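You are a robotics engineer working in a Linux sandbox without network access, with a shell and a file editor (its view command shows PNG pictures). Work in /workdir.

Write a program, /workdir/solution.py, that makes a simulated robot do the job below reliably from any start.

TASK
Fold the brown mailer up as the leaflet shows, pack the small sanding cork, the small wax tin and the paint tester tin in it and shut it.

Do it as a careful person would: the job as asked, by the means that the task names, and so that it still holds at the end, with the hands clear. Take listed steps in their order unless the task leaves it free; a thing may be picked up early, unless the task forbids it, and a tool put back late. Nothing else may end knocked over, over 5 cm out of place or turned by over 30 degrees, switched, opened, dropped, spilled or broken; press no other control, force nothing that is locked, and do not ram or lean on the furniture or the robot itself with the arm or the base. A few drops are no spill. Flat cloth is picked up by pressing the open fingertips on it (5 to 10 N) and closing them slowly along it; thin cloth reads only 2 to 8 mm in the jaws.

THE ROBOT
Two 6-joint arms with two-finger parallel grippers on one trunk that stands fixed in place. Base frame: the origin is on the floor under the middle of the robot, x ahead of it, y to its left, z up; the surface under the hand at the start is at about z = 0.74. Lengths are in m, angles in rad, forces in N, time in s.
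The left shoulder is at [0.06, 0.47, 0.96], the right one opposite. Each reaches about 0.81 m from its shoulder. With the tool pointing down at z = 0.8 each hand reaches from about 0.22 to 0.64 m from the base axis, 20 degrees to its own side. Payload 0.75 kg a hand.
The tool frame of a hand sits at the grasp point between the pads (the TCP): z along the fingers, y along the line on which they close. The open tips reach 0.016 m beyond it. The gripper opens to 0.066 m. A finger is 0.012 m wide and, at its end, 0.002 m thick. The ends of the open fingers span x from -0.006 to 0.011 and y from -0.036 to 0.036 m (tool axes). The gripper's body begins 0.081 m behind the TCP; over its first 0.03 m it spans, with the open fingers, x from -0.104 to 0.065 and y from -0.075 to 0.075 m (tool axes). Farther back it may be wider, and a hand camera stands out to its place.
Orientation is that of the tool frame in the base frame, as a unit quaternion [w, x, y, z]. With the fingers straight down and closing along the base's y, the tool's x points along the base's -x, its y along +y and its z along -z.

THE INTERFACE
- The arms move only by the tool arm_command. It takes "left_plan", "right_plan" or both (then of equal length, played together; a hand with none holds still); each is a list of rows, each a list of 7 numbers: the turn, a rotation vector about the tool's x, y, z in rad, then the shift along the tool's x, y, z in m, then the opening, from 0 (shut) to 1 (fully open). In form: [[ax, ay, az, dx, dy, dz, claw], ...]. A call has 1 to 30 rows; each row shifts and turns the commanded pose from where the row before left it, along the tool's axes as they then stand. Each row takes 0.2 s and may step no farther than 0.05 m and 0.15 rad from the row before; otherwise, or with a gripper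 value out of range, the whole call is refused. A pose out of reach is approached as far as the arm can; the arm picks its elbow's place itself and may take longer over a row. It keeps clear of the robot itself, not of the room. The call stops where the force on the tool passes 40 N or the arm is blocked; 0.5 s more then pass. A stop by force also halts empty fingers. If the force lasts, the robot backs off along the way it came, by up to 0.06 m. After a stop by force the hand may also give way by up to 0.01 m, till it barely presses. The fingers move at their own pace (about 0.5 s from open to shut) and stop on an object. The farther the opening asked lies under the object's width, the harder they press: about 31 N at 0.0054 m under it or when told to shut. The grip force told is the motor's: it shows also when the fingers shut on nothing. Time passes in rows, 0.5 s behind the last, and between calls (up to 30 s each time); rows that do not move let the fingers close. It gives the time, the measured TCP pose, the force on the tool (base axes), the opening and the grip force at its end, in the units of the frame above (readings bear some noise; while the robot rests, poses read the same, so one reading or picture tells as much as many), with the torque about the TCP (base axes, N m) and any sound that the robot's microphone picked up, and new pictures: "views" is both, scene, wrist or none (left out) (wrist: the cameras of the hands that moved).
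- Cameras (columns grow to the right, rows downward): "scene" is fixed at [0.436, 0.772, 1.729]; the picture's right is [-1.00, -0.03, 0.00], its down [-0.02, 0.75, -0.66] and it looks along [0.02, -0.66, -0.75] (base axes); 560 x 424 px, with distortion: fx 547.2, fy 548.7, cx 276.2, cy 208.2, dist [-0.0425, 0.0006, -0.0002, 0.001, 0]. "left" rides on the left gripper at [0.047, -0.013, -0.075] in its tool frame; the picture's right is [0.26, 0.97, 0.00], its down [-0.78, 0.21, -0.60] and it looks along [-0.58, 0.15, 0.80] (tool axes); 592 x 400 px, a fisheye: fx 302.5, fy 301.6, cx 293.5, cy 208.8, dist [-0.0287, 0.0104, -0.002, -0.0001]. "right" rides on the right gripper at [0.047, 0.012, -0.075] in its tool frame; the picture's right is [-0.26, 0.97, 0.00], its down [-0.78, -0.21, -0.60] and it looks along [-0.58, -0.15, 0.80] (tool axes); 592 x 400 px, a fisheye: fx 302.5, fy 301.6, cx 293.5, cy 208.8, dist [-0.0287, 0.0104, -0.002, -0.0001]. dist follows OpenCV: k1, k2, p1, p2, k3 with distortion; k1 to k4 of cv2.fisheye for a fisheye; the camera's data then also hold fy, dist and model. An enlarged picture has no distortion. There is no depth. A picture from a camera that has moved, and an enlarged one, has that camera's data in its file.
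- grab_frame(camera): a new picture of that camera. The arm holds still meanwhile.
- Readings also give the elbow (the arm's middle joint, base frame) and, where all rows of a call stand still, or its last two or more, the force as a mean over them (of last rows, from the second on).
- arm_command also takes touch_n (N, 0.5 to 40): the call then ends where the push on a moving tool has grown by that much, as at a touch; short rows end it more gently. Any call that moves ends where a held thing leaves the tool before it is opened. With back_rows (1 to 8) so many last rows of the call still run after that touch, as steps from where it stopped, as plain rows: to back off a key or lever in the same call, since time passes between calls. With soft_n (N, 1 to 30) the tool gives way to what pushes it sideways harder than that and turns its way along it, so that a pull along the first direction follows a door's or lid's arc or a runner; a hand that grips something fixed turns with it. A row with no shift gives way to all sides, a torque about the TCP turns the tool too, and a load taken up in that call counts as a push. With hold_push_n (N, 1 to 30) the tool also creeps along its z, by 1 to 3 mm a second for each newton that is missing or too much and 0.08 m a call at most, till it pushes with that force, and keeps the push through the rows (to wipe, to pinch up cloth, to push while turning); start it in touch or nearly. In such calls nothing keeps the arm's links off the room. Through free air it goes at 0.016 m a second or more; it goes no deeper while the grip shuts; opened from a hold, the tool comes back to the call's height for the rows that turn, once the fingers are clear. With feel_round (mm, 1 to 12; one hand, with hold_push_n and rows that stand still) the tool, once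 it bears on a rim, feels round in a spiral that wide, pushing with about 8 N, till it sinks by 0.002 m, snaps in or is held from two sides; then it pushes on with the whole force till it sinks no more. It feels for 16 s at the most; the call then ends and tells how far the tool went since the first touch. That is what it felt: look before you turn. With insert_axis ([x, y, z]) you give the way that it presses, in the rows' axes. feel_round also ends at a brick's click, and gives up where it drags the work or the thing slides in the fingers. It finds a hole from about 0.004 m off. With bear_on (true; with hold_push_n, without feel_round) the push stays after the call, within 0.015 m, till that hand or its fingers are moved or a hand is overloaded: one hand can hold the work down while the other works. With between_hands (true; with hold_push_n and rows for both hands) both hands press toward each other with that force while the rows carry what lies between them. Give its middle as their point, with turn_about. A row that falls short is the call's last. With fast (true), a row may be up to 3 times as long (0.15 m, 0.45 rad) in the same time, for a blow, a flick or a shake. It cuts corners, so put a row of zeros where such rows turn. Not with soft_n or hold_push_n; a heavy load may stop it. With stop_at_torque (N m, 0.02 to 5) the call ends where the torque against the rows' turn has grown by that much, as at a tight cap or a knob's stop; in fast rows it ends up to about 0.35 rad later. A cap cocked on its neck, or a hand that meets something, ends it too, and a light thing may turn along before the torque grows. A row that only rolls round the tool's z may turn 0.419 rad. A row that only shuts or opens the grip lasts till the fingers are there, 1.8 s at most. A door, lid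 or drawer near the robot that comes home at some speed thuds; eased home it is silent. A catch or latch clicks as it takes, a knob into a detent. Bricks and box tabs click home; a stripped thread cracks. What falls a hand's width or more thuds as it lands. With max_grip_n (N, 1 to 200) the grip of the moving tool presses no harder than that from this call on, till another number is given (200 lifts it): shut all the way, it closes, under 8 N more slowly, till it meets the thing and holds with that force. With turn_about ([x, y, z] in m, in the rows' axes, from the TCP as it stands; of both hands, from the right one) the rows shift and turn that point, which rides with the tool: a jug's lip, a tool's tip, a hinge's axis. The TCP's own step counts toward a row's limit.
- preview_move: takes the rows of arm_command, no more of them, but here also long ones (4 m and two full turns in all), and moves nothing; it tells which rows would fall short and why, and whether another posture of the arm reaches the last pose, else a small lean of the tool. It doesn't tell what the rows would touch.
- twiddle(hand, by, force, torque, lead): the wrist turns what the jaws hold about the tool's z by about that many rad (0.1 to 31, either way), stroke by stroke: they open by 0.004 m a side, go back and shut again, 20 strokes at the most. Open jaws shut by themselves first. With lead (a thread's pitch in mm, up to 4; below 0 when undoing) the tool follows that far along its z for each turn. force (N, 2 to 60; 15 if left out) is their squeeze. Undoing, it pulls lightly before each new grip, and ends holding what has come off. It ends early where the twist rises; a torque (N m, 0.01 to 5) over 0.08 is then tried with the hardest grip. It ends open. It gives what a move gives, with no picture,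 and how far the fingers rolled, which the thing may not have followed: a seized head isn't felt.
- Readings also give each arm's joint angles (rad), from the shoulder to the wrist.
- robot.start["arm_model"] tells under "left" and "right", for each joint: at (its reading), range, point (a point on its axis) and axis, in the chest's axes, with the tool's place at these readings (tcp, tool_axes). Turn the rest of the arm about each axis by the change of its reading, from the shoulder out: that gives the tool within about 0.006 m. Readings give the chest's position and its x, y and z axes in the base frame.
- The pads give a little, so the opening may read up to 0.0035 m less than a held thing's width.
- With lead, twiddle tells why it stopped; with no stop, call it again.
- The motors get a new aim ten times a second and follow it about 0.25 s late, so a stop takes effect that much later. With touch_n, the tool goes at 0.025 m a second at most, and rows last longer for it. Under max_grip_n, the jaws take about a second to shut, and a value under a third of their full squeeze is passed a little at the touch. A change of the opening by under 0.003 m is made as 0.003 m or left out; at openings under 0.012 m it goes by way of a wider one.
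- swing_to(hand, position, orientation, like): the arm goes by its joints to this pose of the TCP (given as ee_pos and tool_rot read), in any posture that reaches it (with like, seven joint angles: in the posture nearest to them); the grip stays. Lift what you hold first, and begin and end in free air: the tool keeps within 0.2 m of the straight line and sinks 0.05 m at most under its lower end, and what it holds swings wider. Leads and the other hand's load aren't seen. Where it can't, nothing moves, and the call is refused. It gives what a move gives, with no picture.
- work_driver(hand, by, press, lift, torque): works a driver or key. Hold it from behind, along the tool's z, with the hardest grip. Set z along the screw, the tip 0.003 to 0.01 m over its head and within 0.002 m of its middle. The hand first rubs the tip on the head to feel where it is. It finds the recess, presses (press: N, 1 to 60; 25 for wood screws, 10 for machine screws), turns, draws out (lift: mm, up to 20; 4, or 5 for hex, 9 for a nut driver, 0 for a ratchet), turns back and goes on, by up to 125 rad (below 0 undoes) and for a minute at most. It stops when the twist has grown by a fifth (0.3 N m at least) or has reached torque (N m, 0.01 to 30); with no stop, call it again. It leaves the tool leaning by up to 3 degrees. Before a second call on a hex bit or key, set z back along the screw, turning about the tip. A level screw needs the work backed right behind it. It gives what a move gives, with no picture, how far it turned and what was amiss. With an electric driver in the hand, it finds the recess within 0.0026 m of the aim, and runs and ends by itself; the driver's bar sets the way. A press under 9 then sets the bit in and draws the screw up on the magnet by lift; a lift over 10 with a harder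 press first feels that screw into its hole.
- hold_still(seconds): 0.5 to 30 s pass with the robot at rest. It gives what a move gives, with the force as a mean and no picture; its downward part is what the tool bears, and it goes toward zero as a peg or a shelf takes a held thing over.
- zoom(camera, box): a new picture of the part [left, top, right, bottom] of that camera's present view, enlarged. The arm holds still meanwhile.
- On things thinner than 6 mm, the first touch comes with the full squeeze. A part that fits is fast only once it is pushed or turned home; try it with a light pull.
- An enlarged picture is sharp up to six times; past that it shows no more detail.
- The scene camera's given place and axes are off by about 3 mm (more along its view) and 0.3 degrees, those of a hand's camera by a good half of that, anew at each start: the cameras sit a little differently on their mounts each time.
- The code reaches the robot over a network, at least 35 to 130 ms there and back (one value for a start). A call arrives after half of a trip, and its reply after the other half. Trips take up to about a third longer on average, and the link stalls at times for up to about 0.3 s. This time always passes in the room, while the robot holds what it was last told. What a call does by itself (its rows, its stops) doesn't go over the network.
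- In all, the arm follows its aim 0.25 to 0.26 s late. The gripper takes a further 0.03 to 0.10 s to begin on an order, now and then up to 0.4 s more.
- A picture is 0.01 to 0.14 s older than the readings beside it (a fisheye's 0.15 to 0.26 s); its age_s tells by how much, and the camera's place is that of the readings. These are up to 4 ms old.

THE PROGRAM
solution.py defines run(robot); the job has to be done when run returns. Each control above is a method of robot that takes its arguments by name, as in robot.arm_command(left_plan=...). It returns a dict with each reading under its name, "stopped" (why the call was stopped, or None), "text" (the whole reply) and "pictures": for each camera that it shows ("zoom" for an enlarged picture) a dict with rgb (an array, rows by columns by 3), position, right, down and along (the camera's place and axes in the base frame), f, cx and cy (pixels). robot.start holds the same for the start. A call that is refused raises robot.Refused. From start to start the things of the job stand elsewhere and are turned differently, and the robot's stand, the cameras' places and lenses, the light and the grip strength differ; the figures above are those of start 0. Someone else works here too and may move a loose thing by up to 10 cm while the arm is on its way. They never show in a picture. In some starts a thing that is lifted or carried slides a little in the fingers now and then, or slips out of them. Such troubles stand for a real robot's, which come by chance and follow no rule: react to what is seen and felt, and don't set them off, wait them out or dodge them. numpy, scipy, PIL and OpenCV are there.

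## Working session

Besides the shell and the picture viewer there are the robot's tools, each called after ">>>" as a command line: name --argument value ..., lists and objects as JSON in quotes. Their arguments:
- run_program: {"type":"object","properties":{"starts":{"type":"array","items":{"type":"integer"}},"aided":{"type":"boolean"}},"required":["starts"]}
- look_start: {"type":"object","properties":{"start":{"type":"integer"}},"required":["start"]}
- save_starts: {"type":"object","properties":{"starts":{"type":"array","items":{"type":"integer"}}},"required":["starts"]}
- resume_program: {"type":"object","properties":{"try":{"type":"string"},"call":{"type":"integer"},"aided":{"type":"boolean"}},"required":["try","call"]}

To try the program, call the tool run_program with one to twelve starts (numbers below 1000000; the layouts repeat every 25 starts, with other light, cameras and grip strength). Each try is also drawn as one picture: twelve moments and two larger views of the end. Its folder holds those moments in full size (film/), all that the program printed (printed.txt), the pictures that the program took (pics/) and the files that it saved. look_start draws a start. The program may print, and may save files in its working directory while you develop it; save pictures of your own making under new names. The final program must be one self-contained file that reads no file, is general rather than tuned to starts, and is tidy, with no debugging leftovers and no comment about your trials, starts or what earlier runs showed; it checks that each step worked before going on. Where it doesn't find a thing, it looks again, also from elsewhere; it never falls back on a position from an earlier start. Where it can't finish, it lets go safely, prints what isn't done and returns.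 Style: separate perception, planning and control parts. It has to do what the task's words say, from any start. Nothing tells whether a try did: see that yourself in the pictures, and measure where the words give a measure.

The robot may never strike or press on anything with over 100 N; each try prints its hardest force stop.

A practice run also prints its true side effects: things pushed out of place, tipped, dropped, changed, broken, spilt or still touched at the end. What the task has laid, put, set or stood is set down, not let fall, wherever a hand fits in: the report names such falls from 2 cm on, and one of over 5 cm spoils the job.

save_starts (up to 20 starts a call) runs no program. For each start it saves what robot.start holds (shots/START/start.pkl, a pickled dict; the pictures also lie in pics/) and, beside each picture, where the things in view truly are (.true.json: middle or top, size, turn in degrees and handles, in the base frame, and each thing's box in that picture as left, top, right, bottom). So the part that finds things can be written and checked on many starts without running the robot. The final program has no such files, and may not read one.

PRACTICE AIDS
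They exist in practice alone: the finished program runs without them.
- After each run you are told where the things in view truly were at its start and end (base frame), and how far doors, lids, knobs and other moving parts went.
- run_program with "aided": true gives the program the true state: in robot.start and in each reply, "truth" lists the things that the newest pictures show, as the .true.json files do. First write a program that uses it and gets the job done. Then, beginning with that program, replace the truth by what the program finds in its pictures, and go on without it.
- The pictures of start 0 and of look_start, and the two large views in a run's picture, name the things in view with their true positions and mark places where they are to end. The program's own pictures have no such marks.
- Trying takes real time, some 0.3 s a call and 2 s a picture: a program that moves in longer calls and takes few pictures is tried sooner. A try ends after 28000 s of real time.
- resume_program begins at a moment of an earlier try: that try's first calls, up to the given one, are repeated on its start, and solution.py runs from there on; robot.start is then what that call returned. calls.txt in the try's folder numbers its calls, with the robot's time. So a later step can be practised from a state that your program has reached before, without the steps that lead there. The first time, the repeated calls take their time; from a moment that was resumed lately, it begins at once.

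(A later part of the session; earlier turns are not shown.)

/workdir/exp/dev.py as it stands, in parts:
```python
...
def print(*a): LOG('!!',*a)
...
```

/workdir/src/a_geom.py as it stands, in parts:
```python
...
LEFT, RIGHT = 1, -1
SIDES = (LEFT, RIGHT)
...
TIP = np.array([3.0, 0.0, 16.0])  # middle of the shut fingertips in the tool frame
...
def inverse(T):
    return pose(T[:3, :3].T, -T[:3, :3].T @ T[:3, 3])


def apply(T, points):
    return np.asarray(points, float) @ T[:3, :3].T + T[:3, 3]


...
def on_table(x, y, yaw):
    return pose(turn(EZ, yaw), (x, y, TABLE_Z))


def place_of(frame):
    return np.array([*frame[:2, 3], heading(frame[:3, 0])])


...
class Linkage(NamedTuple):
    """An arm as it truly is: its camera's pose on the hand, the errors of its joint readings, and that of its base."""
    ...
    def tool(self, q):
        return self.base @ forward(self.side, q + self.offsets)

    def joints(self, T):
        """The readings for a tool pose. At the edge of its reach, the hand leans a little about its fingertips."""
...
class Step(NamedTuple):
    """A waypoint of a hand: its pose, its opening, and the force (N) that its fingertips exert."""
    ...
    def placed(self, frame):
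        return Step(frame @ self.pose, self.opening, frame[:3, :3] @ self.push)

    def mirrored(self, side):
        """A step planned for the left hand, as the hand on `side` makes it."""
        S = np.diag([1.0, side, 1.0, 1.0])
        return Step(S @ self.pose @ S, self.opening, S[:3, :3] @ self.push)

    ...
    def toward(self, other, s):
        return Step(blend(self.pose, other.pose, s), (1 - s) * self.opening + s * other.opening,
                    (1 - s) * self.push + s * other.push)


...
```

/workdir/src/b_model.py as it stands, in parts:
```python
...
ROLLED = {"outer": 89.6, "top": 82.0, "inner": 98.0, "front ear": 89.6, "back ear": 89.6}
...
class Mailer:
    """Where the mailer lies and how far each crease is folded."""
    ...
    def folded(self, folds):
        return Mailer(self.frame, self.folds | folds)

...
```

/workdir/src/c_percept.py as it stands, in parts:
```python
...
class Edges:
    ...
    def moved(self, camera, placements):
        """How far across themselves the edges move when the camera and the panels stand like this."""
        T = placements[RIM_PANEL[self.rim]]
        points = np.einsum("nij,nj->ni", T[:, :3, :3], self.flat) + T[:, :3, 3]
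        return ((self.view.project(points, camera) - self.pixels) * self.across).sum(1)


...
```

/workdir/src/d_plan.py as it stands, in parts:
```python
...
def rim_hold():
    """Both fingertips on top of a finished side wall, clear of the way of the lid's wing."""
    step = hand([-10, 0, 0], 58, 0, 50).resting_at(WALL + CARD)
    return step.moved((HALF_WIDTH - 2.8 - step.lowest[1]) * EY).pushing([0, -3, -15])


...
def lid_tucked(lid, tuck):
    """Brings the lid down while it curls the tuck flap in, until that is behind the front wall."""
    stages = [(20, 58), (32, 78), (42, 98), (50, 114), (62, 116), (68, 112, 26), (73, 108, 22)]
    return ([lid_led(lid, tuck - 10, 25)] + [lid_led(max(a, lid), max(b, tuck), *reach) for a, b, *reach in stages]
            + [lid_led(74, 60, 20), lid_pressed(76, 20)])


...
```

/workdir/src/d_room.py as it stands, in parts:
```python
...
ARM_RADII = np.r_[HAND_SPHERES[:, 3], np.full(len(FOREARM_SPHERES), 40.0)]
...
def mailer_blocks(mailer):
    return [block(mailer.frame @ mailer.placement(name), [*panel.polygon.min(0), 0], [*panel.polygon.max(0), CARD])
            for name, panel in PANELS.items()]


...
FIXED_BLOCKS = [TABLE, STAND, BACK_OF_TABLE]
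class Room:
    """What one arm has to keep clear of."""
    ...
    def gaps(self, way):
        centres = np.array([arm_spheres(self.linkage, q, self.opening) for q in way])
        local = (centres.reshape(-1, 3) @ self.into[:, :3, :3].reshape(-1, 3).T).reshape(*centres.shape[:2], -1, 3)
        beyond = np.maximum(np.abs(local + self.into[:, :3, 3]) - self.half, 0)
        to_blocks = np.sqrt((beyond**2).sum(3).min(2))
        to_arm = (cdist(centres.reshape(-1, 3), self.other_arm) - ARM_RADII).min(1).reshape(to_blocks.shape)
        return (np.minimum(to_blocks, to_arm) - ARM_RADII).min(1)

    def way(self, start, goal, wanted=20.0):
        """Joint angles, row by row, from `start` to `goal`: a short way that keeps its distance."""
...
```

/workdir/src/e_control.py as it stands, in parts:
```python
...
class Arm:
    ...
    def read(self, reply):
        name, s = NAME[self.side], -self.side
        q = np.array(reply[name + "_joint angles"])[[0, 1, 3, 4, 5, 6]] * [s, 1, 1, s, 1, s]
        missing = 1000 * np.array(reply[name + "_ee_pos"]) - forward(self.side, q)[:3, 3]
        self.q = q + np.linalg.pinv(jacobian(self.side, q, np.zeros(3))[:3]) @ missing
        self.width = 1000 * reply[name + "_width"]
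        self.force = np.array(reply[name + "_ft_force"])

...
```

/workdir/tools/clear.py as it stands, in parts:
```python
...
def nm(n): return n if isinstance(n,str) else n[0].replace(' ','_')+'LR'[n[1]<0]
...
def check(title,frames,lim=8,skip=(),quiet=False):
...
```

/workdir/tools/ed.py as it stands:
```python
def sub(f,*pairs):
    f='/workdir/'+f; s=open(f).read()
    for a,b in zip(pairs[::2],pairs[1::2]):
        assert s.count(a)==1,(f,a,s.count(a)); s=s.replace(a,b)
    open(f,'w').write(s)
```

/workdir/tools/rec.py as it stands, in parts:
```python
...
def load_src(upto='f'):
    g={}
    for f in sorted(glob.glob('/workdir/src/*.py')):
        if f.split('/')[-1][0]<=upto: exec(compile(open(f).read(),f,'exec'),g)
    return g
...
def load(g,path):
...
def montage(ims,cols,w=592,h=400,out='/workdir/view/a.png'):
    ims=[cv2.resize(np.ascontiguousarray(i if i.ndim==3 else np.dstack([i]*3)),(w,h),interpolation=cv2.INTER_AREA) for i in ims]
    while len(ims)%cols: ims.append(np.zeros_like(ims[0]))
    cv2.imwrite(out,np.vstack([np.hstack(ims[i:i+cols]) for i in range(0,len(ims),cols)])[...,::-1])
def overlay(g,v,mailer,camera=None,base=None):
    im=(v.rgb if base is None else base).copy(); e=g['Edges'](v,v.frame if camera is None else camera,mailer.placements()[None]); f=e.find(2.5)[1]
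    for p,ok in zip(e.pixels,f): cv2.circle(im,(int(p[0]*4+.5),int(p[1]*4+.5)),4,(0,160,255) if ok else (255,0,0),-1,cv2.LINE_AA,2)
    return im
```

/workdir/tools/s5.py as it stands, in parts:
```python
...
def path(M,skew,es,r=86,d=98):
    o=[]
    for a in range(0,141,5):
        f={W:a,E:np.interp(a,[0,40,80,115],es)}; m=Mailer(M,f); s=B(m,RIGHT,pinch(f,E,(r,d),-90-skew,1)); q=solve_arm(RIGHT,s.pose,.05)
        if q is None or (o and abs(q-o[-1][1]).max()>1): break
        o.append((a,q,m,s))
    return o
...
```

```bash
cd /workdir; cat src/d_room.py; cat tools/clear.py; grep -n "def lid\|def close_lid\|def shut" -A14 old/exp/lib2.py | head -70; cat old/exp/e34.py
```

```text
# ---- finding a way through free air


def _hand_shape():
    """Spheres (x, y, z, radius) that cover the hand, and for each the jaw that it rides on."""
    finger = [(3, 1.5, 13, 4.5), (2, 3.5, 4, 7), (1, 7, -8, 10), (-1, 11, -22, 14),
              (-9, 14, -40, 13), (9, 14, -40, 13), (-14, 16, -62, 15), (14, 16, -62, 15)]
    spheres = [(x, jaw * y, z, r, jaw) for jaw in (1, -1) for x, y, z, r in finger]
    spheres += [(0, y, -88, 22, 0) for y in range(-60, 61, 24)] + [(0, 0, z, 36, 0) for z in (-120, -155, -195)]
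    spheres += [(52, y, -81, 17, 0) for y in (-12, 12)] + [(-90, 0, -118, 35, 0), (-45, 0, -112, 18, 0)]
    return np.array(spheres, float)


HAND_SPHERES = _hand_shape()
FOREARM_SPHERES = np.array([60.0, 120.0, 180.0, 240.0])
ARM_RADII = np.r_[HAND_SPHERES[:, 3], np.full(len(FOREARM_SPHERES), 40.0)]


def hand_spheres(step):
    return apply(step.pose, HAND_SPHERES[:, :3] + np.outer(HAND_SPHERES[:, 4], step.opening / 2 * EY))


def arm_spheres(linkage, q, opening):
    axes, points, T = _links(linkage.side, q + linkage.offsets)
    return apply(linkage.base, np.vstack([hand_spheres(Step(T, opening)), points[3] - np.outer(FOREARM_SPHERES, axes[3])]))


def arms_gap(left, right):
    """How near the arms come to each other with the hands at these steps."""
    a, b = (arm_spheres(Linkage(side, None), solve_arm(side, step.pose), step.opening) for side, step in zip(SIDES, (left, right)))
    return (cdist(a, b) - ARM_RADII - ARM_RADII[:, None]).min()


def hand_gap(step, blocks):
    centres = hand_spheres(step)
    beyond = [np.maximum(np.abs(apply(inverse(frame), centres)) - half, 0) for frame, half in blocks]
    return min(((np.linalg.norm(b, axis=1) - HAND_SPHERES[:, 3]).min() for b in beyond), default=np.inf)


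def block(frame, low, high):
    """An obstacle: the pose of its middle and its half sizes."""
    low, high = np.array(low, float), np.array(high, float)
    return frame @ pose(p=(low + high) / 2), (high - low) / 2


def mailer_blocks(mailer):
    return [block(mailer.frame @ mailer.placement(name), [*panel.polygon.min(0), 0], [*panel.polygon.max(0), CARD])
            for name, panel in PANELS.items()]


TABLE = block(np.eye(4), (-500, -1500, 0), (1500, 1500, TABLE_Z))
STAND = block(np.eye(4), (-200, -700, 770), (195, 700, 848))  # the robot's own
BACK_OF_TABLE = block(np.eye(4), (660, -1500, 0), (1500, 1500, TABLE_Z + 300))
FIXED_BLOCKS = [TABLE, STAND, BACK_OF_TABLE]


class Room:
    """What one arm has to keep clear of."""

    def __init__(self, linkage, opening, blocks, other_arm):
        self.linkage, self.opening, self.other_arm = linkage, opening, other_arm
        self.into = np.array([inverse(frame) for frame, _ in FIXED_BLOCKS + blocks])
        self.half = np.array([half for _, half in FIXED_BLOCKS + blocks])

    def gaps(self, way):
        centres = np.array([arm_spheres(self.linkage, q, self.opening) for q in way])
        local = (centres.reshape(-1, 3) @ self.into[:, :3, :3].reshape(-1, 3).T).reshape(*centres.shape[:2], -1, 3)
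        beyond = np.maximum(np.abs(local + self.into[:, :3, 3]) - self.half, 0)
        to_blocks = np.sqrt((beyond**2).sum(3).min(2))
        to_arm = (cdist(centres.reshape(-1, 3), self.other_arm) - ARM_RADII).min(1).reshape(to_blocks.shape)
        return (np.minimum(to_blocks, to_arm) - ARM_RADII).min(1)

    def way(self, start, goal, wanted=20.0):
        """Joint angles, row by row, from `start` to `goal`: a short way that keeps its distance."""
        end_gaps = self.gaps([start, goal])

        def judge(vias):
            way = joint_rows([start, *vias, goal])
            rows = np.arange(len(way))
            due = np.minimum(wanted, np.minimum(end_gaps[0] + 3 * rows, end_gaps[1] + 3 * rows[::-1]))
            gaps = self.gaps(way)
            lack = np.maximum(due - gaps, 0)
            return len(way) + (lack**2).sum() / 10, lack.max(), gaps.min(), vias

        best = judge([])
        rng = np.random.default_rng(0)
        for attempt in range(400):
            if best[1] < 4 and (attempt == 0 or attempt > 80):
                break
            if attempt % 2 and len(best[3]):
                vias = best[3] + rng.normal(0, 0.06, (2, 6))
            else:
                vias = np.linspace(start, goal, 6)[[1, 4]] + rng.normal(0, 0.2, (2, 6)) - [0, 0.15, 0, 0, 0, 0]
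            best = min(best, judge(np.clip(vias, TRAVEL_LOW, TRAVEL_HIGH)), key=lambda verdict: verdict[0])
        if best[2] < min(0.0, end_gaps.min() - 3):
            raise Trouble(f"there is no free way for the {NAME[self.linkage.side]} hand")
        return joint_rows([start, *best[3], goal])


TRAVEL_LOW, TRAVEL_HIGH = JOINT_LOW + 0.2, JOINT_HIGH - [0.2, 0.05, 0.05, 0.2, 0.2, 0.2]


def joint_rows(corners):
    rows = [corners[0]]
    for a, b in zip(corners, corners[1:]):
        rows += list(np.linspace(a, b, 2 + int((np.abs(b - a) * [18, 18, 14, 8, 9, 7]).max()))[1:])
    return np.array(rows)


# offline clearance checker
import glob
exec(''.join(open(f).read() for f in sorted(glob.glob('/workdir/src/*.py'))))
from scipy.spatial import ConvexHull
import itertools
np.set_printoptions(precision=1,suppress=True,linewidth=200)
class Hull:
    def __init__(s,pts,d=6):
        pts=np.array(pts,float); h=ConvexHull(pts); s.eq=np.unique(np.round(h.equations,5),axis=0); P=[pts]
        for t in h.simplices:
            for a,b in ((0,1),(1,2),(0,2)):
                a,b=pts[t[a]],pts[t[b]]; P.append(np.linspace(a,b,int(np.linalg.norm(a-b)/d)+2))
        P=np.vstack(P); _,i=np.unique(np.round(P/(d*.6)),axis=0,return_index=True); s.P=np.vstack([pts,P[i]]); s.c=pts.mean(0); s.r=np.linalg.norm(pts-s.c,axis=1).max(); s.pts=pts; s.tri=h.simplices
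    def sd(s,P): return (P@s.eq[:,:3].T+s.eq[:,3]).max(1)
def box(x,y,z): return list(itertools.product(x,y,z))
_sec=[(16,(-2.5,8.5),(0,2)),(2.5,(-7,11),(.3,7)),(-32,(-21,18),(4,22.3)),(-55,(-28,28),(6.5,26)),(-77,(-28,28),(6.5,26))]
FING={j:[Hull(box(a[1],np.array(a[2])*j,[a[0]])+box(b[1],np.array(b[2])*j,[b[0]]),4) for a,b in zip(_sec,_sec[1:])] for j in (1,-1)}
BODY={s:dict(rail=Hull(box((-19,19),(-75,75),(-100,-77))),body=Hull(box((-30,30),(-33,33),(-225,-100)),10),d405=Hull(box((-115,-65),(-25,25),(-140,-96))),brk=Hull(box((-70,-19),(-10,10),(-125,-100))),cam=Hull(box((40,65),(-12.5*s-14,-12.5*s+14),(-92,-70))+box([19],(-8,8),(-100,-85)))) for s in SIDES}
FORE=Hull(box((-28,28),(-28,28),(-300,0)),14)
PH={n:Hull([(*p,z) for p in P.polygon for z in (0,CARD)],4) for n,P in PANELS.items()}
PLAT=Hull(box((0,180),(-600,600),(790,833)),15)
def hand_parts(side,step):
    T=step.pose; o=[(('tip' if i==0 else 'fing')+'+-'[j<0],h,T@pose(p=(0,j*step.opening/2,0))) for j in (1,-1) for i,h in enumerate(FING[j])]
    o+=[(n,h,T) for n,h in BODY[side].items()]
    q=solve_arm(side,T)
    if q is not None: o.append(('fore',FORE,pose(_rz(q[0])@_ry(q[1]+q[2]),apply(T,[0,0,-200]))))
    return o
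def nm(n): return n if isinstance(n,str) else n[0].replace(' ','_')+'LR'[n[1]<0]
def card_parts(m): return [(nm(n),PH[n],m.frame@m.placement(n)) for n in PANELS]
def dist(A,B,lim):
    out={}
    for na,ha,Ta in A:
        for nb,hb,Tb in B:
            T=inverse(Tb)@Ta
            if hb.sd(apply(T,ha.c)[None])[0]-ha.r>lim: continue
            d=hb.sd(apply(T,ha.P)).min()
            if d>lim: continue
            d2=ha.sd(apply(inverse(T),hb.P)).min(); d=min(d,d2) if min(d,d2)<0 else max(d,d2)
            if d<lim: out[na,nb]=min(d,out.get((na,nb),99))
    return out
def check(title,frames,lim=8,skip=(),quiet=False):
    "frames: list of (mailer,{side:step in base frame})"
    worst={}; Q={s:[] for s in SIDES}
    def put(k,d,i):
        if d<worst.get(k,(99,))[0]: worst[k]=(d,i)
    for i,(m,st) in enumerate(frames):
        C=card_parts(m); H={s:hand_parts(s,t) for s,t in st.items()}
        for s in H:
            L='LR'[s<0]; q=solve_arm(s,st[s].pose)
            if q is None: put((L,'UNREACH'),-99,i)
            else: Q[s].append(np.r_[np.linalg.norm(apply(st[s].pose,[0,0,-200])-shoulder(s)),np.degrees(q[3:])])
            for (a,b),d in dist(H[s],C,lim).items():
                if not (a.startswith('tip') and b in skip): put((L+a,b),d,i)
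            for (a,b),d in dist(H[s],[('plat',PLAT,np.eye(4))],25).items(): put((L+a,b),d-15,i)
            for n,h,T in H[s]:
                z=apply(T,h.pts)[:,2].min()-TABLE_Z
                if z<lim and not n.startswith('tip'): put((L+n,'table'),z,i)
        if len(H)==2:
            for (a,b),d in dist(H[LEFT],H[RIGHT],lim+10).items(): put(('L'+a,'R'+b),d-10,i)
    if not quiet:
        print('##',title,*[f"| {'LR'[s<0]} reach {np.max(q,0)[0]:.0f} q345 {np.min(q,0)[1:].round()}..{np.max(q,0)[1:].round()}" for s,q in Q.items() if q])
        print('   ',', '.join(f'{a}/{b} {d:.0f}@{i}' for (a,b),(d,i) in sorted(worst.items(),key=lambda t:t[1])[:12]))
    return worst,Q
25:def shut(j,side):
26-    L=lambda a,t,r=30: lid_led(a,t,np.interp(a,[0,60],[62,5]),20,r,10); t=j.mailer.folds['tuck']
27-    s=L(0,t-10,25); j.travel(side,s.moved([40,20,30])); j.do(side,[s.moved([10,0,8])],free=True)
28-    for S in (((0,t-10,25),(20,t+5,28)),((32,78),),((42,95),),((50,112),),((62,115),),((68,112,26),),((73,108,22),)): j.do(side,[L(*s) for s in S],6)
29-    dev_zoom(j)
30-    P=lambda a,w: hand(on_lid(a,86,10),5,0,w,1)
31-    j.do(side,[L(74,60,20),P(76,20),P(80,0)],5)
32-    for a in (85,90): j.do(side,[P(a,0)],4)
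33-    j.do(side,[P(90,0).pushing(-8*EZ)]*2); j.rig.wait(10); j.do(side,[P(a,0) for a in (85,75,60)],5); j.withdraw(side)
def hold_front(j,side,to):
    s=front_hold(j.mailer.folds['front'],30); j.approach(side,s); j.do(side,[s.opened(0),front_hold()])
    j.rig.move(side,[front_hold().mirrored(side).placed(to)],15); j.mailer=Mailer(to,j.mailer.folds); j.do(side,[front_hold().pushing(-16*EZ)]); j.look()
def let_go(j,side): j.do(side,[j.now(side).opened(26)]); j.withdraw(side); j.look()
def raise_side(j,side):
    for i in range(4):
        j.nip(side,-10,INNER_END_V,58,46); j.look(); f=j.mailer.folds
        if f['top',side]+f['inner',side]>7: break
    j.withdraw(side)
    S=side_raised(); j.approach(side,S[0]); j.do(side,S[1:4],8)
    for a,b in ((4,7),(7,9),(9,12)): j.do(side,S[a:b])
    j.rig.wait(4); j.do(side,S[10:5:-1]); j.withdraw(side); j.look()
def info(j,side,tag):
    R=j.rig.robot; j.look(); f=j.mailer.folds; e=apply(j.mailer.placement(('inner',side)),[0,212.3*side,CARD/2])
    LOG(tag,R.n,'ff',R.last.get(NAME[side]+'_finger_force'),'w%.1f'%j.rig.arms[side].width,[f[k,side] for k in('outer','top','inner')],e[1:],'dz%.1f'%j.rig.arms[side].miss[2])
def do_crimp(j,side,end):
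    f=j.mailer.folds; E=(EAR_AT[end],LEFT); S=crimp(f|{E:f[EAR_AT[end],side]},E,end*88,-90-end*30,end)
    j.approach(side,S[0],40); j.do(side,S[1:6]); j.do(side,S[6:-1]+[S[-1].opened(9)]); j.do(side,S[-2::-1]); j.withdraw(side,40); j.look()
def press_top(j,side):
    s=astride((83,61),0,0)
    j.do(side,[astride((HALF_WIDTH+SKIN,10),0,10,False).opened(22),s.opened(22).moved(15*EZ)],15,free=True); info(j,side,'released')
    j.do(side,[s.moved(15*EZ)]*3+[s.moved(8*EZ)],8,free=True)
    for f in (6,12,18): j.do(side,[s.pushing(-f*EZ)]*2,4); info(j,side,('press',f))
    j.do(side,[s.moved(20*EZ)]); info(j,side,'up'); j.withdraw(side); j.stand_by(side)
def roll(j,side):
    S=side_rolled(); j.travel(side,S[0].moved([0,35,5]))
    j.do(side,S[:9]); info(j,side,'rolled'); j.do(side,[astride((HALF_WIDTH+SKIN+1,z),t,w,False) for z,t,w in ((34,2,26),(24,0,30),(18,0,33),(10,0,35))]); info(j,side,'down')
    A=lambda w,z=10: astride((HALF_WIDTH+SKIN,z),0,max(w,10),False).opened(w)
    j.do(side,[A(w) for w in (29,23,17,9.5)]); info(j,side,'shut')
    for i in range(5):
        j.do(side,[A(10,0).opened(14),A(10,14).opened(14),A(10,14).opened(14)]); j.do(side,[A(9.5,14)]); j.rig.wait(.5)
        j.do(side,[A(9.5,-2)],2); info(j,side,('slide',i))
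        if j.mailer.folds['top',side]>79.5: break
def where(j):
    R=j.rig.robot; M=inverse(true_mailer(R).frame)
    LOG('  things',*[f"{n} {apply(M,np.array(R.th[THN[n]]['centre'])*1000)}{'' if R.th[THN[n]]['n']==R.n else '?'} y{R.th[THN[n]]['yaw']:.0f} t{R.th[THN[n]]['tilt']:.0f}" for n in THN])
def pack(j,side,n,u,v,tilt,w,z,out,yaw,yaw2=0):
    r=j.rig; x,y,_=thing(j,n); a=at_thing(shifted(on_table(x,y,yaw),z*EZ),tilt,66); blocks=mailer_blocks(j.mailer)+j.other_blocks()
    r.travel(side,a.moved(60*EZ),blocks); r.move(side,[a],20,free=True); r.move(side,[a.opened(0)]); LOG('grip',n,r.arms[side].width)
    M=j.mailer.frame; b=at_thing(pose(turn(EZ,yaw2),(u,v,CARD+z)),tilt,0)
    go=lambda S,*p,**k: r.move(side,[s.placed(M) for s in S],*p,**k)
    r.move(side,[a.opened(0).moved(80*EZ)],25); r.swing({side:b.moved([-u-45,150-v,80]).placed(M)}); go([b.moved([-20*sind(tilt),0,80])],25,free=True); go([b.moved(12*EZ)],15); LOG(r.arms[side].miss); go([b],6); LOG('down',r.arms[side].miss); where(j)
    b=b.opened(w+8); go([b])
    if out:
        s=np.sign(v); b=b.placed(turn_about(apply(b.pose,TIP)-s*(w/2+4)*EY,EX,s*18)).moved(s*out*EY); go([b],4); LOG('pushed',r.arms[side].miss); where(j)
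    go([backed_off(b,40),backed_off(b,80)],15,free=True); j.look(); where(j); LOG(changes(r.robot))
def both(j,steps,*a,**k):
    j.rig.follow({s:[j.in_base(s,t) for t in steps] for s in SIDES},*a,**k); LOG(j.rig.robot.n,'both',*[j.rig.arms[s].miss for s in SIDES],changes(j.rig.robot))

def wing(j,side):
    f=j.mailer.folds; e=f['wing',side]; T=lambda a,w=0: wing_turned(f,a,w,-150,(166,106))
    j.approach(side,T(e,24)); j.do(side,[T(e)]); j.do(side,[T(a) for a in np.linspace(e,122,7)]); j.rig.wait(6); j.do(side,[T(100),T(80),T(68),T(68,24)]); j.withdraw(side,60); j.look()
    f=j.mailer.folds; S=crimp(f|{('wing',LEFT):f['wing',side]},('wing',LEFT),170,-120,1,34,2.5)
    j.approach(side,S[0],40); j.do(side,S[1:3]); j.do(side,S[3:6]); j.do(side,S[6:-1]+[S[-1].opened(9)]); j.rig.wait(1); j.do(side,[s.pushing([0,0,0]) for s in S[-2::-1]]); j.withdraw(side,50); j.look()
def tuck(j,side,top=95):
    f=j.mailer.folds; T=lambda a,w=0: tuck_turned(f,a,w,-105,(246,57),-1)
    j.approach(side,T(f['tuck'],24)); j.do(side,[T(0)]); j.do(side,[T(a) for a in (20,40,60,80,top)]); j.rig.wait(10); j.do(side,[T(75),T(52),T(52,24)]); j.withdraw(side,50); j.look()
def shut(j,side):
    L=lambda a,t,r=30: lid_led(a,t,np.interp(a,[0,60],[62,5]),20,r,10); t=j.mailer.folds['tuck']
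    s=L(0,t-10,25); j.travel(side,s.moved([40,20,30])); j.do(side,[s.moved([10,0,8])],free=True)
    for S in (((0,t-10,25),(20,t+5,28)),((32,78),),((42,95),),((50,112),),((62,115),),((68,112,26),),((73,108,22),)): j.do(side,[L(*s) for s in S],6)
    dev_zoom(j)
    P=lambda a,w: hand(on_lid(a,86,10),5,0,w,1)
    j.do(side,[L(74,60,20),P(76,20),P(80,0)],5)
    for a in (85,90): j.do(side,[P(a,0)],4)
    j.do(side,[P(90,0).pushing(-8*EZ)]*2); j.rig.wait(10); j.do(side,[P(a,0) for a in (85,75,60)],5); j.withdraw(side)
def run(robot):
    use_truth(); j=restore(robot); j.look(); R=j.rig.robot
    for side in (RIGHT,LEFT):
        j.press(-side,rim_hold(),16); LOG('hold',j.now(-side).lowest); j.look(); wing(j,side)
        if side==RIGHT: j.withdraw(-side); j.stand_by(LEFT,RIGHT); j.look()
    save(j,'wings'); tuck(j,LEFT); dev_zoom(j); save(j,'tuck')
    if min(j.mailer.folds['wing',s] for s in SIDES)<80: return
    shut(j,LEFT); j.withdraw(RIGHT); j.stand_by(LEFT); j.rig.wait(20); LOG(changes(R)); dev_zoom(j); save(j,'shut')
```

```bash
cd /workdir; grep -n "def lid_led" -A14 old/src_054/d_plan.py; grep -n "def on_lid" -A4 old/src_054/d_plan.py; cat > /tmp/l1.py <<'E'
exec(open('/workdir/tools/clear.py').read())
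F=on_table(428,33,0)
base={'front':90,'back':90,'lid':0,'tuck':52}|{(n,s):a for s in SIDES for n,a in ROLLED.items()}|{('wing',s):93 for s in SIDES}
m=Mailer(F,base)
S=lid_tucked(0,52); st=S[0]; R=rim_hold().mirrored(RIGHT).placed(F)
a,b=st.moved([30,40,25]),st.moved([10,0,8])
print(st.opening,st.pose,apply(st.pose,TIP))
check('approach',[(m,{LEFT:a.toward(b,s).placed(F),RIGHT:R}) for s in np.linspace(0,1,8)])
a=st.moved([40,20,30])
check('approach old',[(m,{LEFT:a.toward(b,s).placed(F),RIGHT:R}) for s in np.linspace(0,1,8)])
stages = [(0,52),(20, 58), (32, 78), (42, 98), (50, 114), (62, 116), (68, 112, 26), (73, 108, 22)]
for s,t in zip(S,stages): check(str(t),[(m.folded({'lid':t[0],'tuck':t[1]}),{LEFT:s.placed(F),RIGHT:R})])
E
python3 /tmp/l1.py; sed -n 694,697p runs/059_start104/calls.txt | cut -c1-200; ls runs/059_start104/ | head -30; for s in 100 104 109 111 117 121; do echo $s $(grep -o ' front=[0-9]*\|^# [0-9]* fold_[a-z]*' runs/059_start$s/log.txt | sed 's/ front=//;s/# [0-9]* //' | head -48| tr '\n' ' '); done
```

```text
178:def lid_led(lid, tuck, lean, on_lid=20.0, on_tuck=30.0, v=0.0, face=1):
179-    """One fingertip on the outside of the lid and one on the tuck flap; the hand leans along their crease."""
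180-    mailer = Mailer(None, {"back": 90, "lid": lid, "tuck": tuck})
181-    a = apply(mailer.placement("lid"), [TUCK_U - on_lid, v, -0.5])
182-    b = apply(mailer.placement("tuck"), [TUCK_U + on_tuck, v, -0.5])
183-    y = face * unit(a - b)
184-    z = cosd(lean) * np.cross(EY, unit(a - b)) - sind(lean) * EY
185-    R = np.stack([np.cross(y, z), y, z], 1)
186-    return Step(pose(R, (a + b) / 2 - R @ (TIP + 5 * face * EX)), np.linalg.norm(a - b))
187-
188-
189-def wall_hold(opening=0.0, u=-5, toward=-50, face=-1):
190-    """A grip on a finished side wall."""
191-    name = "outer", LEFT
192-    return pinch({name: 90}, name, (u, HALF_WIDTH + 30), toward, face, opening).moved(-3.4 * EY)
169:def on_lid(lid, reach, v=0.0):
170-    """Where a fingertip touches the outside of the lid, `reach` from its crease."""
171-    return apply(Mailer(None, {"back": 90, "lid": lid}).placement("lid"), [LID_U + reach, v, -1])
172-
173-
43.37410800357918 [[ -0.8   0.4  -0.4  60.6]
 [  0.5   0.   -0.9  10.4]
 [ -0.4  -0.9  -0.2 169. ]
 [  0.    0.    0.    1. ]] [ 51.3  -2.3 165. ]
## approach | L reach 584 q345 [-80.  87.  36.]..[-78.  92.  38.] | R reach 432 q345 [  92.   45. -131.]..[  92.   45. -131.]
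    Rtip+/topR -1@0, Rtip-/topR -1@0, Rtip+/outerR 2@0, Rtip-/outerR 2@0, Rtip+/innerR 2@0, Rtip-/innerR 3@0, Rtip+/front_earR 5@0, Rtip-/wingR 8@0
## approach old | L reach 595 q345 [-80.  87.  31.]..[-79.  91.  38.] | R reach 432 q345 [  92.   45. -131.]..[  92.   45. -131.]
    L/UNREACH -99@0, Rtip+/topR -1@0, Rtip-/topR -1@0, Rtip+/outerR 2@0, Rtip-/outerR 2@0, Rtip+/innerR 2@0, Rtip-/innerR 3@0, Rtip+/front_earR 5@0, Rtip-/wingR 8@0
## (0, 52) | L reach 572 q345 [-80.  86.  41.]..[-80.  86.  41.] | R reach 432 q345 [  92.   45. -131.]..[  92.   45. -131.]
    Rtip+/topR -1@0, Rtip-/topR -1@0, Rtip+/outerR 2@0, Rtip-/outerR 2@0, Rtip+/innerR 2@0, Rtip-/innerR 3@0, Ltip-/tuck 4@0, Rtip+/front_earR 5@0, Rtip-/wingR 8@0
## (20, 58) | L reach 555 q345 [-56.  79.  58.]..[-56.  79.  58.] | R reach 432 q345 [  92.   45. -131.]..[  92.   45. -131.]
    Rtip+/topR -1@0, Rtip-/topR -1@0, Rtip+/outerR 2@0, Rtip-/outerR 2@0, Rtip+/innerR 2@0, Rtip-/innerR 3@0, Rtip-/wingR 3@0, Ltip-/tuck 5@0, Rtip+/front_earR 5@0, Lfing-/tuck 8@0
## (32, 78) | L reach 517 q345 [-38.  59.  64.]..[-38.  59.  64.] | R reach 432 q345 [  92.   45. -131.]..[  92.   45. -131.]
    Rtip+/topR -1@0, Rtip-/topR -1@0, Rtip+/outerR 2@0, Rtip-/outerR 2@0, Rtip+/innerR 2@0, Rtip-/innerR 3@0, Rtip-/wingR 3@0, Ltip-/tuck 4@0, Rtip+/front_earR 5@0
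## (42, 98) | L reach 476 q345 [-12.  36.  52.]..[-12.  36.  52.] | R reach 432 q345 [  92.   45. -131.]..[  92.   45. -131.]
    Rtip+/topR -1@0, Rtip-/topR -1@0, Rtip+/outerR 2@0, Rtip-/outerR 2@0, Rtip+/innerR 2@0, Rtip-/innerR 3@0, Rtip-/wingR 4@0, Ltip-/tuck 4@0, Rtip+/front_earR 5@0
## (50, 114) | L reach 449 q345 [37. 27.  7.]..[37. 27.  7.] | R reach 432 q345 [  92.   45. -131.]..[  92.   45. -131.]
    Rtip+/topR -1@0, Rtip-/topR -1@0, Rtip+/outerR 2@0, Rtip-/outerR 2@0, Rtip+/innerR 2@0, Rtip-/innerR 3@0, Rtip-/wingR 3@0, Ltip-/tuck 4@0, Rtip+/wingR 4@0, Rtip+/front_earR 5@0, Lfing+/lid 7@0, Ltip+/lid 7@0
## (62, 116) | L reach 451 q345 [ 67.  39. -23.]..[ 67.  39. -23.] | R reach 432 q345 [  92.   45. -131.]..[  92.   45. -131.]
    Rtip+/topR -1@0, Rtip-/topR -1@0, Rtip+/outerR 2@0, Rtip-/outerR 2@0, Rtip+/innerR 2@0, Rtip-/innerR 3@0, Rtip+/wingR 3@0, Rtip-/wingR 4@0, Ltip-/tuck 4@0, Rtip+/front_earR 5@0, Rtip-/lid 5@0, Ltip+/lid 6@0
## (68, 112, 26) | L reach 451 q345 [ 64.  38. -21.]..[ 64.  38. -21.] | R reach 432 q345 [  92.   45. -131.]..[  92.   45. -131.]
    Rtip+/topR -1@0, Rtip-/topR -1@0, Ltip-/tuck 2@0, Rtip+/outerR 2@0, Rtip-/outerR 2@0, Rtip+/innerR 2@0, Rtip-/innerR 3@0, Rtip+/wingR 3@0, Rtip-/wingR 3@0, Rtip-/lid 4@0, Rtip+/front_earR 5@0, Rtip+/tuck 7@0
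## (73, 108, 22) | L reach 454 q345 [ 58.  37. -15.]..[ 58.  37. -15.] | R reach 432 q345 [  92.   45. -131.]..[  92.   45. -131.]
    Rtip+/topR -1@0, Rtip-/topR -1@0, Ltip-/tuck 1@0, Rtip-/wingR 1@0, Rtip+/outerR 2@0, Rtip-/outerR 2@0, Rtip+/innerR 2@0, Rtip-/lid 3@0, Rtip+/wingR 3@0, Rtip-/innerR 3@0, Rtip+/front_earR 5@0
694 1197.1 s zoom
695 1202.2 s arm_command
696 1203.6 s arm_command
697 1208.3 s arm_command
calls.txt
ck_0000.pkl
ck_0055.pkl
ck_0070.pkl
ck_0085.pkl
ck_0100.pkl
ck_0116.pkl
ck_0138.pkl
ck_0206.pkl
ck_0259.pkl
ck_0310.pkl
ck_0329.pkl
ck_0341.pkl
ck_0352.pkl
ck_0363.pkl
ck_0390.pkl
ck_0402.pkl
ck_0413.pkl
ck_0424.pkl
ck_0495.pkl
ck_0545.pkl
ck_0573.pkl
ck_0593.pkl
ck_0613.pkl
ck_0632.pkl
ck_0643.pkl
ck_0670.pkl
ck_0681.pkl
ck_0707.pkl
ck_0724.pkl
100 fold_walls 3 57 23 140 83 fold_ears 80 91 77 84 76 82 76 fold_sides 90 88 83 85 83 81 86 85 88 83 89 88 83 89 83
104 fold_walls 2 58 24 140 84 fold_ears 83 84 82 80 82 76 83 75 76 82 77 fold_sides 89 88 84 86 84 88 89
109 fold_walls 1 0 2 58 24 140 84 fold_ears 82 84 83 80 76 83 76 77 82 77 fold_sides 90 89 84 85 88 89
111 fold_walls 2 58 24 140 83 fold_ears 80 82 77 83 77 87 76 fold_sides 90 88 84 89
117 fold_walls 1 0 2 58 24 25 140 84 fold_ears 82 80 76 84 76 81 76 fold_sides 90 84
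121 fold_walls 1 58 24 140 83 fold_ears 82 80 83 77 83 76 78 82 77 fold_sides 90 88 90 84 82 84 82 83
```

```bash
cd /workdir; sed -n 120,236p src/a_geom.py; cat > /tmp/l2.py <<'E'
exec(open('/workdir/tools/clear.py').read())
import pickle
r=pickle.load(open('/workdir/runs/059_start104/rec_0694_fit.pkl','rb'))
m=Mailer(*r['got']); print(place_of(m.frame),{nm(k):round(v) for k,v in m.folds.items()})
L={s:Linkage(*r['cal'][0][s]) for s in SIDES}
v=r['views'][0]; q0=v['q']
st=lid_tucked(m.folds['lid'],m.folds['tuck'])[0].moved([30,40,25]).placed(m.frame)
q1=L[LEFT].joints(st.pose); print(np.degrees(q0),np.degrees(q1))
room=Room(L[LEFT],66,mailer_blocks(m),v['arms'][RIGHT]); way=room.way(q0,q1)
print(room.gaps(way))
for q in way: print(np.degrees(q).round(),apply(inverse(m.frame),apply(L[LEFT].tool(q),TIP)).round())
check('way',[(m,{LEFT:Step(L[LEFT].tool(q),st.opening)}) for q in way])
E
python3 /tmp/l2.py
```

```text
    return np.array([60.0, 470.0 * side, 960.0])


def _links(side, q):
    """Joint axes, a point on each, and the tool pose. Both arms use the right arm's joint signs here."""
    upper = _rz(q[0]) @ _ry(q[1])
    fore = upper @ _ry(q[2]) @ _rz(q[3])
    R = fore @ _ry(q[4]) @ _rz(q[5])
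    elbow = shoulder(side) + upper @ UPPER_ARM
    wrist = elbow + FOREARM * fore[:, 2]
    axes = np.array([EZ, upper[:, 1], upper[:, 1], fore[:, 2], fore[:, 1], R[:, 2]])
    points = np.array([shoulder(side), shoulder(side), elbow, wrist, wrist, wrist])
    return axes, points, pose(R, wrist + HAND_LENGTH * R[:, 2])


def forward(side, q):
    return _links(side, q)[2]


def jacobian(side, q, point=TIP):
    """Shift of a point of the tool (first three rows) and turn of the tool, for each joint."""
    axes, points, T = _links(side, q)
    return np.hstack([np.cross(axes, apply(T, point) - points), axes]).T


def arm_angles(side, T):
    """Joint angles for a tool pose, heedless of their limits. For a pose beyond its reach the arm is stretched out."""
    w = T[:3, 3] - HAND_LENGTH * T[:3, 2] - shoulder(side)
    upper, kink = np.linalg.norm(UPPER_ARM), np.arctan2(UPPER_ARM[0], UPPER_ARM[2])
    bend = np.arccos(np.clip((w @ w - upper**2 - FOREARM**2) / (2 * upper * FOREARM), -1, 1))
    lean = np.arctan2(np.hypot(w[0], w[1]), w[2]) - np.arctan2(FOREARM * np.sin(bend), upper + FOREARM * np.cos(bend))
    waist = np.arctan2(w[1], w[0])
    M = (_rz(waist) @ _ry(lean + bend)).T @ T[:3, :3]
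    q = np.array([waist, lean - kink, bend + kink, np.arctan2(M[1, 2], M[0, 2]),
                  np.arccos(np.clip(M[2, 2], -1, 1)), np.arctan2(M[2, 1], -M[2, 0])])
    usual = side * np.array([0, 0, 0, -0.2, 0, 0.09])
    return usual + (q - usual + np.pi) % (2 * np.pi) - np.pi


def solve_arm(side, T, margin=0.0):
    """Joint angles for a tool pose; None if it is out of reach or within `margin` of a limit."""
    q = arm_angles(side, T)
    return q if np.all(q > JOINT_LOW + margin) and np.all(q < JOINT_HIGH - margin) else None


class Linkage(NamedTuple):
    """An arm as it truly is: its camera's pose on the hand, the errors of its joint readings, and that of its base."""

    side: int
    mount: np.ndarray
    offsets: np.ndarray = np.zeros(6)
    base: np.ndarray = np.eye(4)

    def tool(self, q):
        return self.base @ forward(self.side, q + self.offsets)

    def joints(self, T):
        """The readings for a tool pose. At the edge of its reach, the hand leans a little about its fingertips."""
        low, high = JOINT_LOW + (-self.offsets).clip(0), JOINT_HIGH - self.offsets.clip(0)
        q = arm_angles(self.side, inverse(self.base) @ T) - self.offsets
        if np.all(q >= low) and np.all(q <= high):
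            return q
        tips = pose(p=TIP)
        fit = least_squares(lambda q: as_nudge(inverse(T @ tips) @ self.tool(q) @ tips) * np.repeat([1, 10], 3),
                            q.clip(low + 1e-3, high - 1e-3), bounds=(low, high))
        if np.linalg.norm(fit.fun) > 2.5:
            raise Trouble(f"the {NAME[self.side]} hand cannot reach {np.round(T[:3, 3])}")
        return fit.x


class Step(NamedTuple):
    """A waypoint of a hand: its pose, its opening, and the force (N) that its fingertips exert."""

    pose: np.ndarray
    opening: float
    push: np.ndarray = np.zeros(3)

    def placed(self, frame):
        return Step(frame @ self.pose, self.opening, frame[:3, :3] @ self.push)

    def mirrored(self, side):
        """A step planned for the left hand, as the hand on `side` makes it."""
        S = np.diag([1.0, side, 1.0, 1.0])
        return Step(S @ self.pose @ S, self.opening, S[:3, :3] @ self.push)

    def moved(self, by):
        return Step(shifted(self.pose, by), self.opening)

    def pushing(self, push):
        return Step(self.pose, self.opening, np.asarray(push, float))

    def opened(self, opening):
        return Step(self.pose, opening, self.push)

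    @property
    def lowest(self):
        """The lowest corner of the fingertips."""
        ys = self.opening / 2 + np.array([0.0, 2.0])
        corners = apply(self.pose, [(x, y, TIP[2]) for x in (-2.5, 8.5) for y in (*ys, *-ys)])
        return corners[corners[:, 2].argmin()]

    def placed_like(self, other):
        """The same bearing, with the fingertips where the other step has them."""
        return self.moved(apply(other.pose, TIP) - apply(self.pose, TIP))

    def resting_at(self, level):
        return self.moved((level - self.lowest[2]) * EZ)

    def toward(self, other, s):
        return Step(blend(self.pose, other.pose, s), (1 - s) * self.opening + s * other.opening,
                    (1 - s) * self.push + s * other.push)


class Trouble(Exception):
    """A step could not be done."""


[422.3  30.2  -2.1] {'floor': 0, 'front': 90, 'back': 90, 'lid': -1, 'tuck': 47, 'front_earL': 90, 'back_earL': 90, 'outerL': 90, 'topL': 82, 'innerL': 98, 'wingL': 94, 'front_earR': 90, 'back_earR': 90, 'outerR': 90, 'topR': 82, 'innerR': 98, 'wingR': 92}
[-29.3  10.6 103.3 -21.6  56.8  74.7] [-20.7  67.8  32.4 -81.8  95.4  33.7]
[ 98.9  86.6  74.2  62.   49.9  38.1  26.8  15.5   6.    2.1   0.8   8.2  15.8  17.2   6.9  -2.2 -10.2 -17.  -22.6]
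[-29.  11. 103. -22.  57.  75.] [-34. 174. 176.]
[-29.  14.  99. -25.  59.  72.] [-25. 160. 176.]
[-28.  17.  95. -28.  61.  70.] [-16. 147. 176.]
[-28.  20.  92. -32.  63.  68.] [ -8. 133. 176.]
[-27.  23.  88. -35.  65.  66.] [  1. 120. 176.]
[-27.  27.  84. -38.  68.  63.] [  9. 108. 177.]
[-26.  30.  80. -42.  70.  61.] [ 17.  96. 177.]
[-26.  33.  76. -45.  72.  59.] [ 25.  86. 178.]
[-25.  36.  72. -48.  74.  56.] [ 33.  75. 179.]
[-25.  39.  68. -52.  76.  54.] [ 41.  66. 180.]
[-25.  42.  64. -55.  78.  52.] [ 48.  58. 181.]
[-24.  46.  60. -58.  80.  50.] [ 54.  51. 182.]
[-24.  49.  56. -62.  83.  47.] [ 61.  45. 183.]
[-23.  52.  52. -65.  85.  45.] [ 66.  40. 185.]
[-23.  55.  48. -68.  87.  43.] [ 71.  37. 186.]
[-22.  58.  44. -72.  89.  41.] [ 76.  35. 187.]
[-22.  61.  40. -75.  91.  38.] [ 80.  35. 189.]
[-21.  65.  36. -78.  93.  36.] [ 82.  35. 190.]
[-21.  68.  32. -82.  95.  34.] [ 85.  38. 190.]
## way | L reach 595 q345 [-80.  57.  29.]..[-19.  95.  69.]
    Ltip-/tuck -1@9, Ltip+/lid 0@9, Ltip+/tuck 1@9, Lfing-/tuck 6@10, Lfing+/lid 7@10, Ltip+/wingL 8@9
```

```bash
cd /workdir; cp -r src old/src_059; cat tools/ed.py; cat > /tmp/e.py <<'E'
import sys; sys.path.insert(0,'/workdir/tools')
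from ed import sub
sub('/workdir/src/d_room.py','''    def gaps(self, way):
''','''    def gaps(self, way):
        """For each posture, how far the arm is from each fixed block, from the loose ones and from the other arm."""
''','''        to_blocks = np.sqrt((beyond**2).sum(3).min(2))
        to_arm = (cdist(centres.reshape(-1, 3), self.other_arm) - ARM_RADII).min(1).reshape(to_blocks.shape)
        return (np.minimum(to_blocks, to_arm) - ARM_RADII).min(1)
''','''        to_fixed, to_loose = np.hsplit((np.sqrt((beyond**2).sum(3)) - ARM_RADII[:, None]).min(1), [len(FIXED_BLOCKS)])
        to_arm = (cdist(centres.reshape(-1, 3), self.other_arm) - ARM_RADII).min(1).reshape(len(way), -1) - ARM_RADII
        return np.c_[to_fixed, to_loose.min(1, initial=1e3), to_arm.min(1)]
''','''            rows = np.arange(len(way))
''','''            rows = np.arange(len(way))[:, None]
''','''            return len(way) + (lack**2).sum() / 10, lack.max(), gaps.min(), vias
''','''            blocked = np.any(gaps < np.minimum(end_gaps.min(0) - 3, 2))
            return len(way) + (lack**2).sum() / 10 + 50 * blocked, lack.max(), blocked, vias
''','''        if best[2] < min(0.0, end_gaps.min() - 3):
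''','''        if best[2]:
''','''            if best[1] < 4 and (attempt''','''            if best[1] < 4 and not best[2] and (attempt''')
E
python3 /tmp/e.py; cat > /tmp/w1.py <<'E'
import sys; sys.path.insert(0,'/workdir/tools')
from rec import *
g=load_src(); r=load(g,'/workdir/runs/059_start109/rec_0629_fit.pkl'); M=g['Mailer']
got=M(*r['got']); pri=M(*r['prior']); print({k:round(v) for k,v in got.folds.items() if 'wing' in k or k in('lid','tuck')},r['folds']['wing',-1])
ims=[overlay(g,v,m) for m in (got,got.folded({('wing',-1):92})) for v in r['views']]
for a in (got.folds['wing',-1],88,92,96): print(a,g['agreement'](r['views'],[v.frame for v in r['views']],got.folded({('wing',-1):a}))[:,-1])
montage(ims,2)
E
python3 /tmp/w1.py
```

```text
def sub(f,*pairs):
    f='/workdir/'+f; s=open(f).read()
    for a,b in zip(pairs[::2],pairs[1::2]):
        assert s.count(a)==1,(f,a,s.count(a)); s=s.replace(a,b)
    open(f,'w').write(s)
{'lid': -2, 'tuck': 0, ('wing', 1): 0, ('wing', -1): 24} 92.1
23.646797927798346 [25. 25.]
88 [43. 38.]
92 [42. 37.]
96 [41. 34.]Traceback (most recent call last):
  File "/tmp/e.py", line 3, in <module>
    sub('/workdir/src/d_room.py','''    def gaps(self, way):
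    ~~~^^^^^^^^^^^^^^^^^^^^^^^^^^^^^^^^^^^^^^^^^^^^^^^^^^^^^
    ''','''    def gaps(self, way):
    ^^^^^^^^^^^^^^^^^^^^^^^^^^^^^^^
    ...<13 lines>...
    ''','''        if best[2]:
    ^^^^^^^^^^^^^^^^^^^^^^^^^^
    ''','''            if best[1] < 4 and (attempt''','''            if best[1] < 4 and not best[2] and (attempt''')
    ^^^^^^^^^^^^^^^^^^^^^^^^^^^^^^^^^^^^^^^^^^^^^^^^^^^^^^^^^^^^^^^^^^^^^^^^^^^^^^^^^^^^^^^^^^^^^^^^^^^^^^^^^^^^^^^^
  File "/workdir/tools/ed.py", line 2, in sub
    f='/workdir/'+f; s=open(f).read()
                       ~~~~^^^
FileNotFoundError: [Errno 2] No such file or directory: '/workdir//workdir/src/d_room.py'
```

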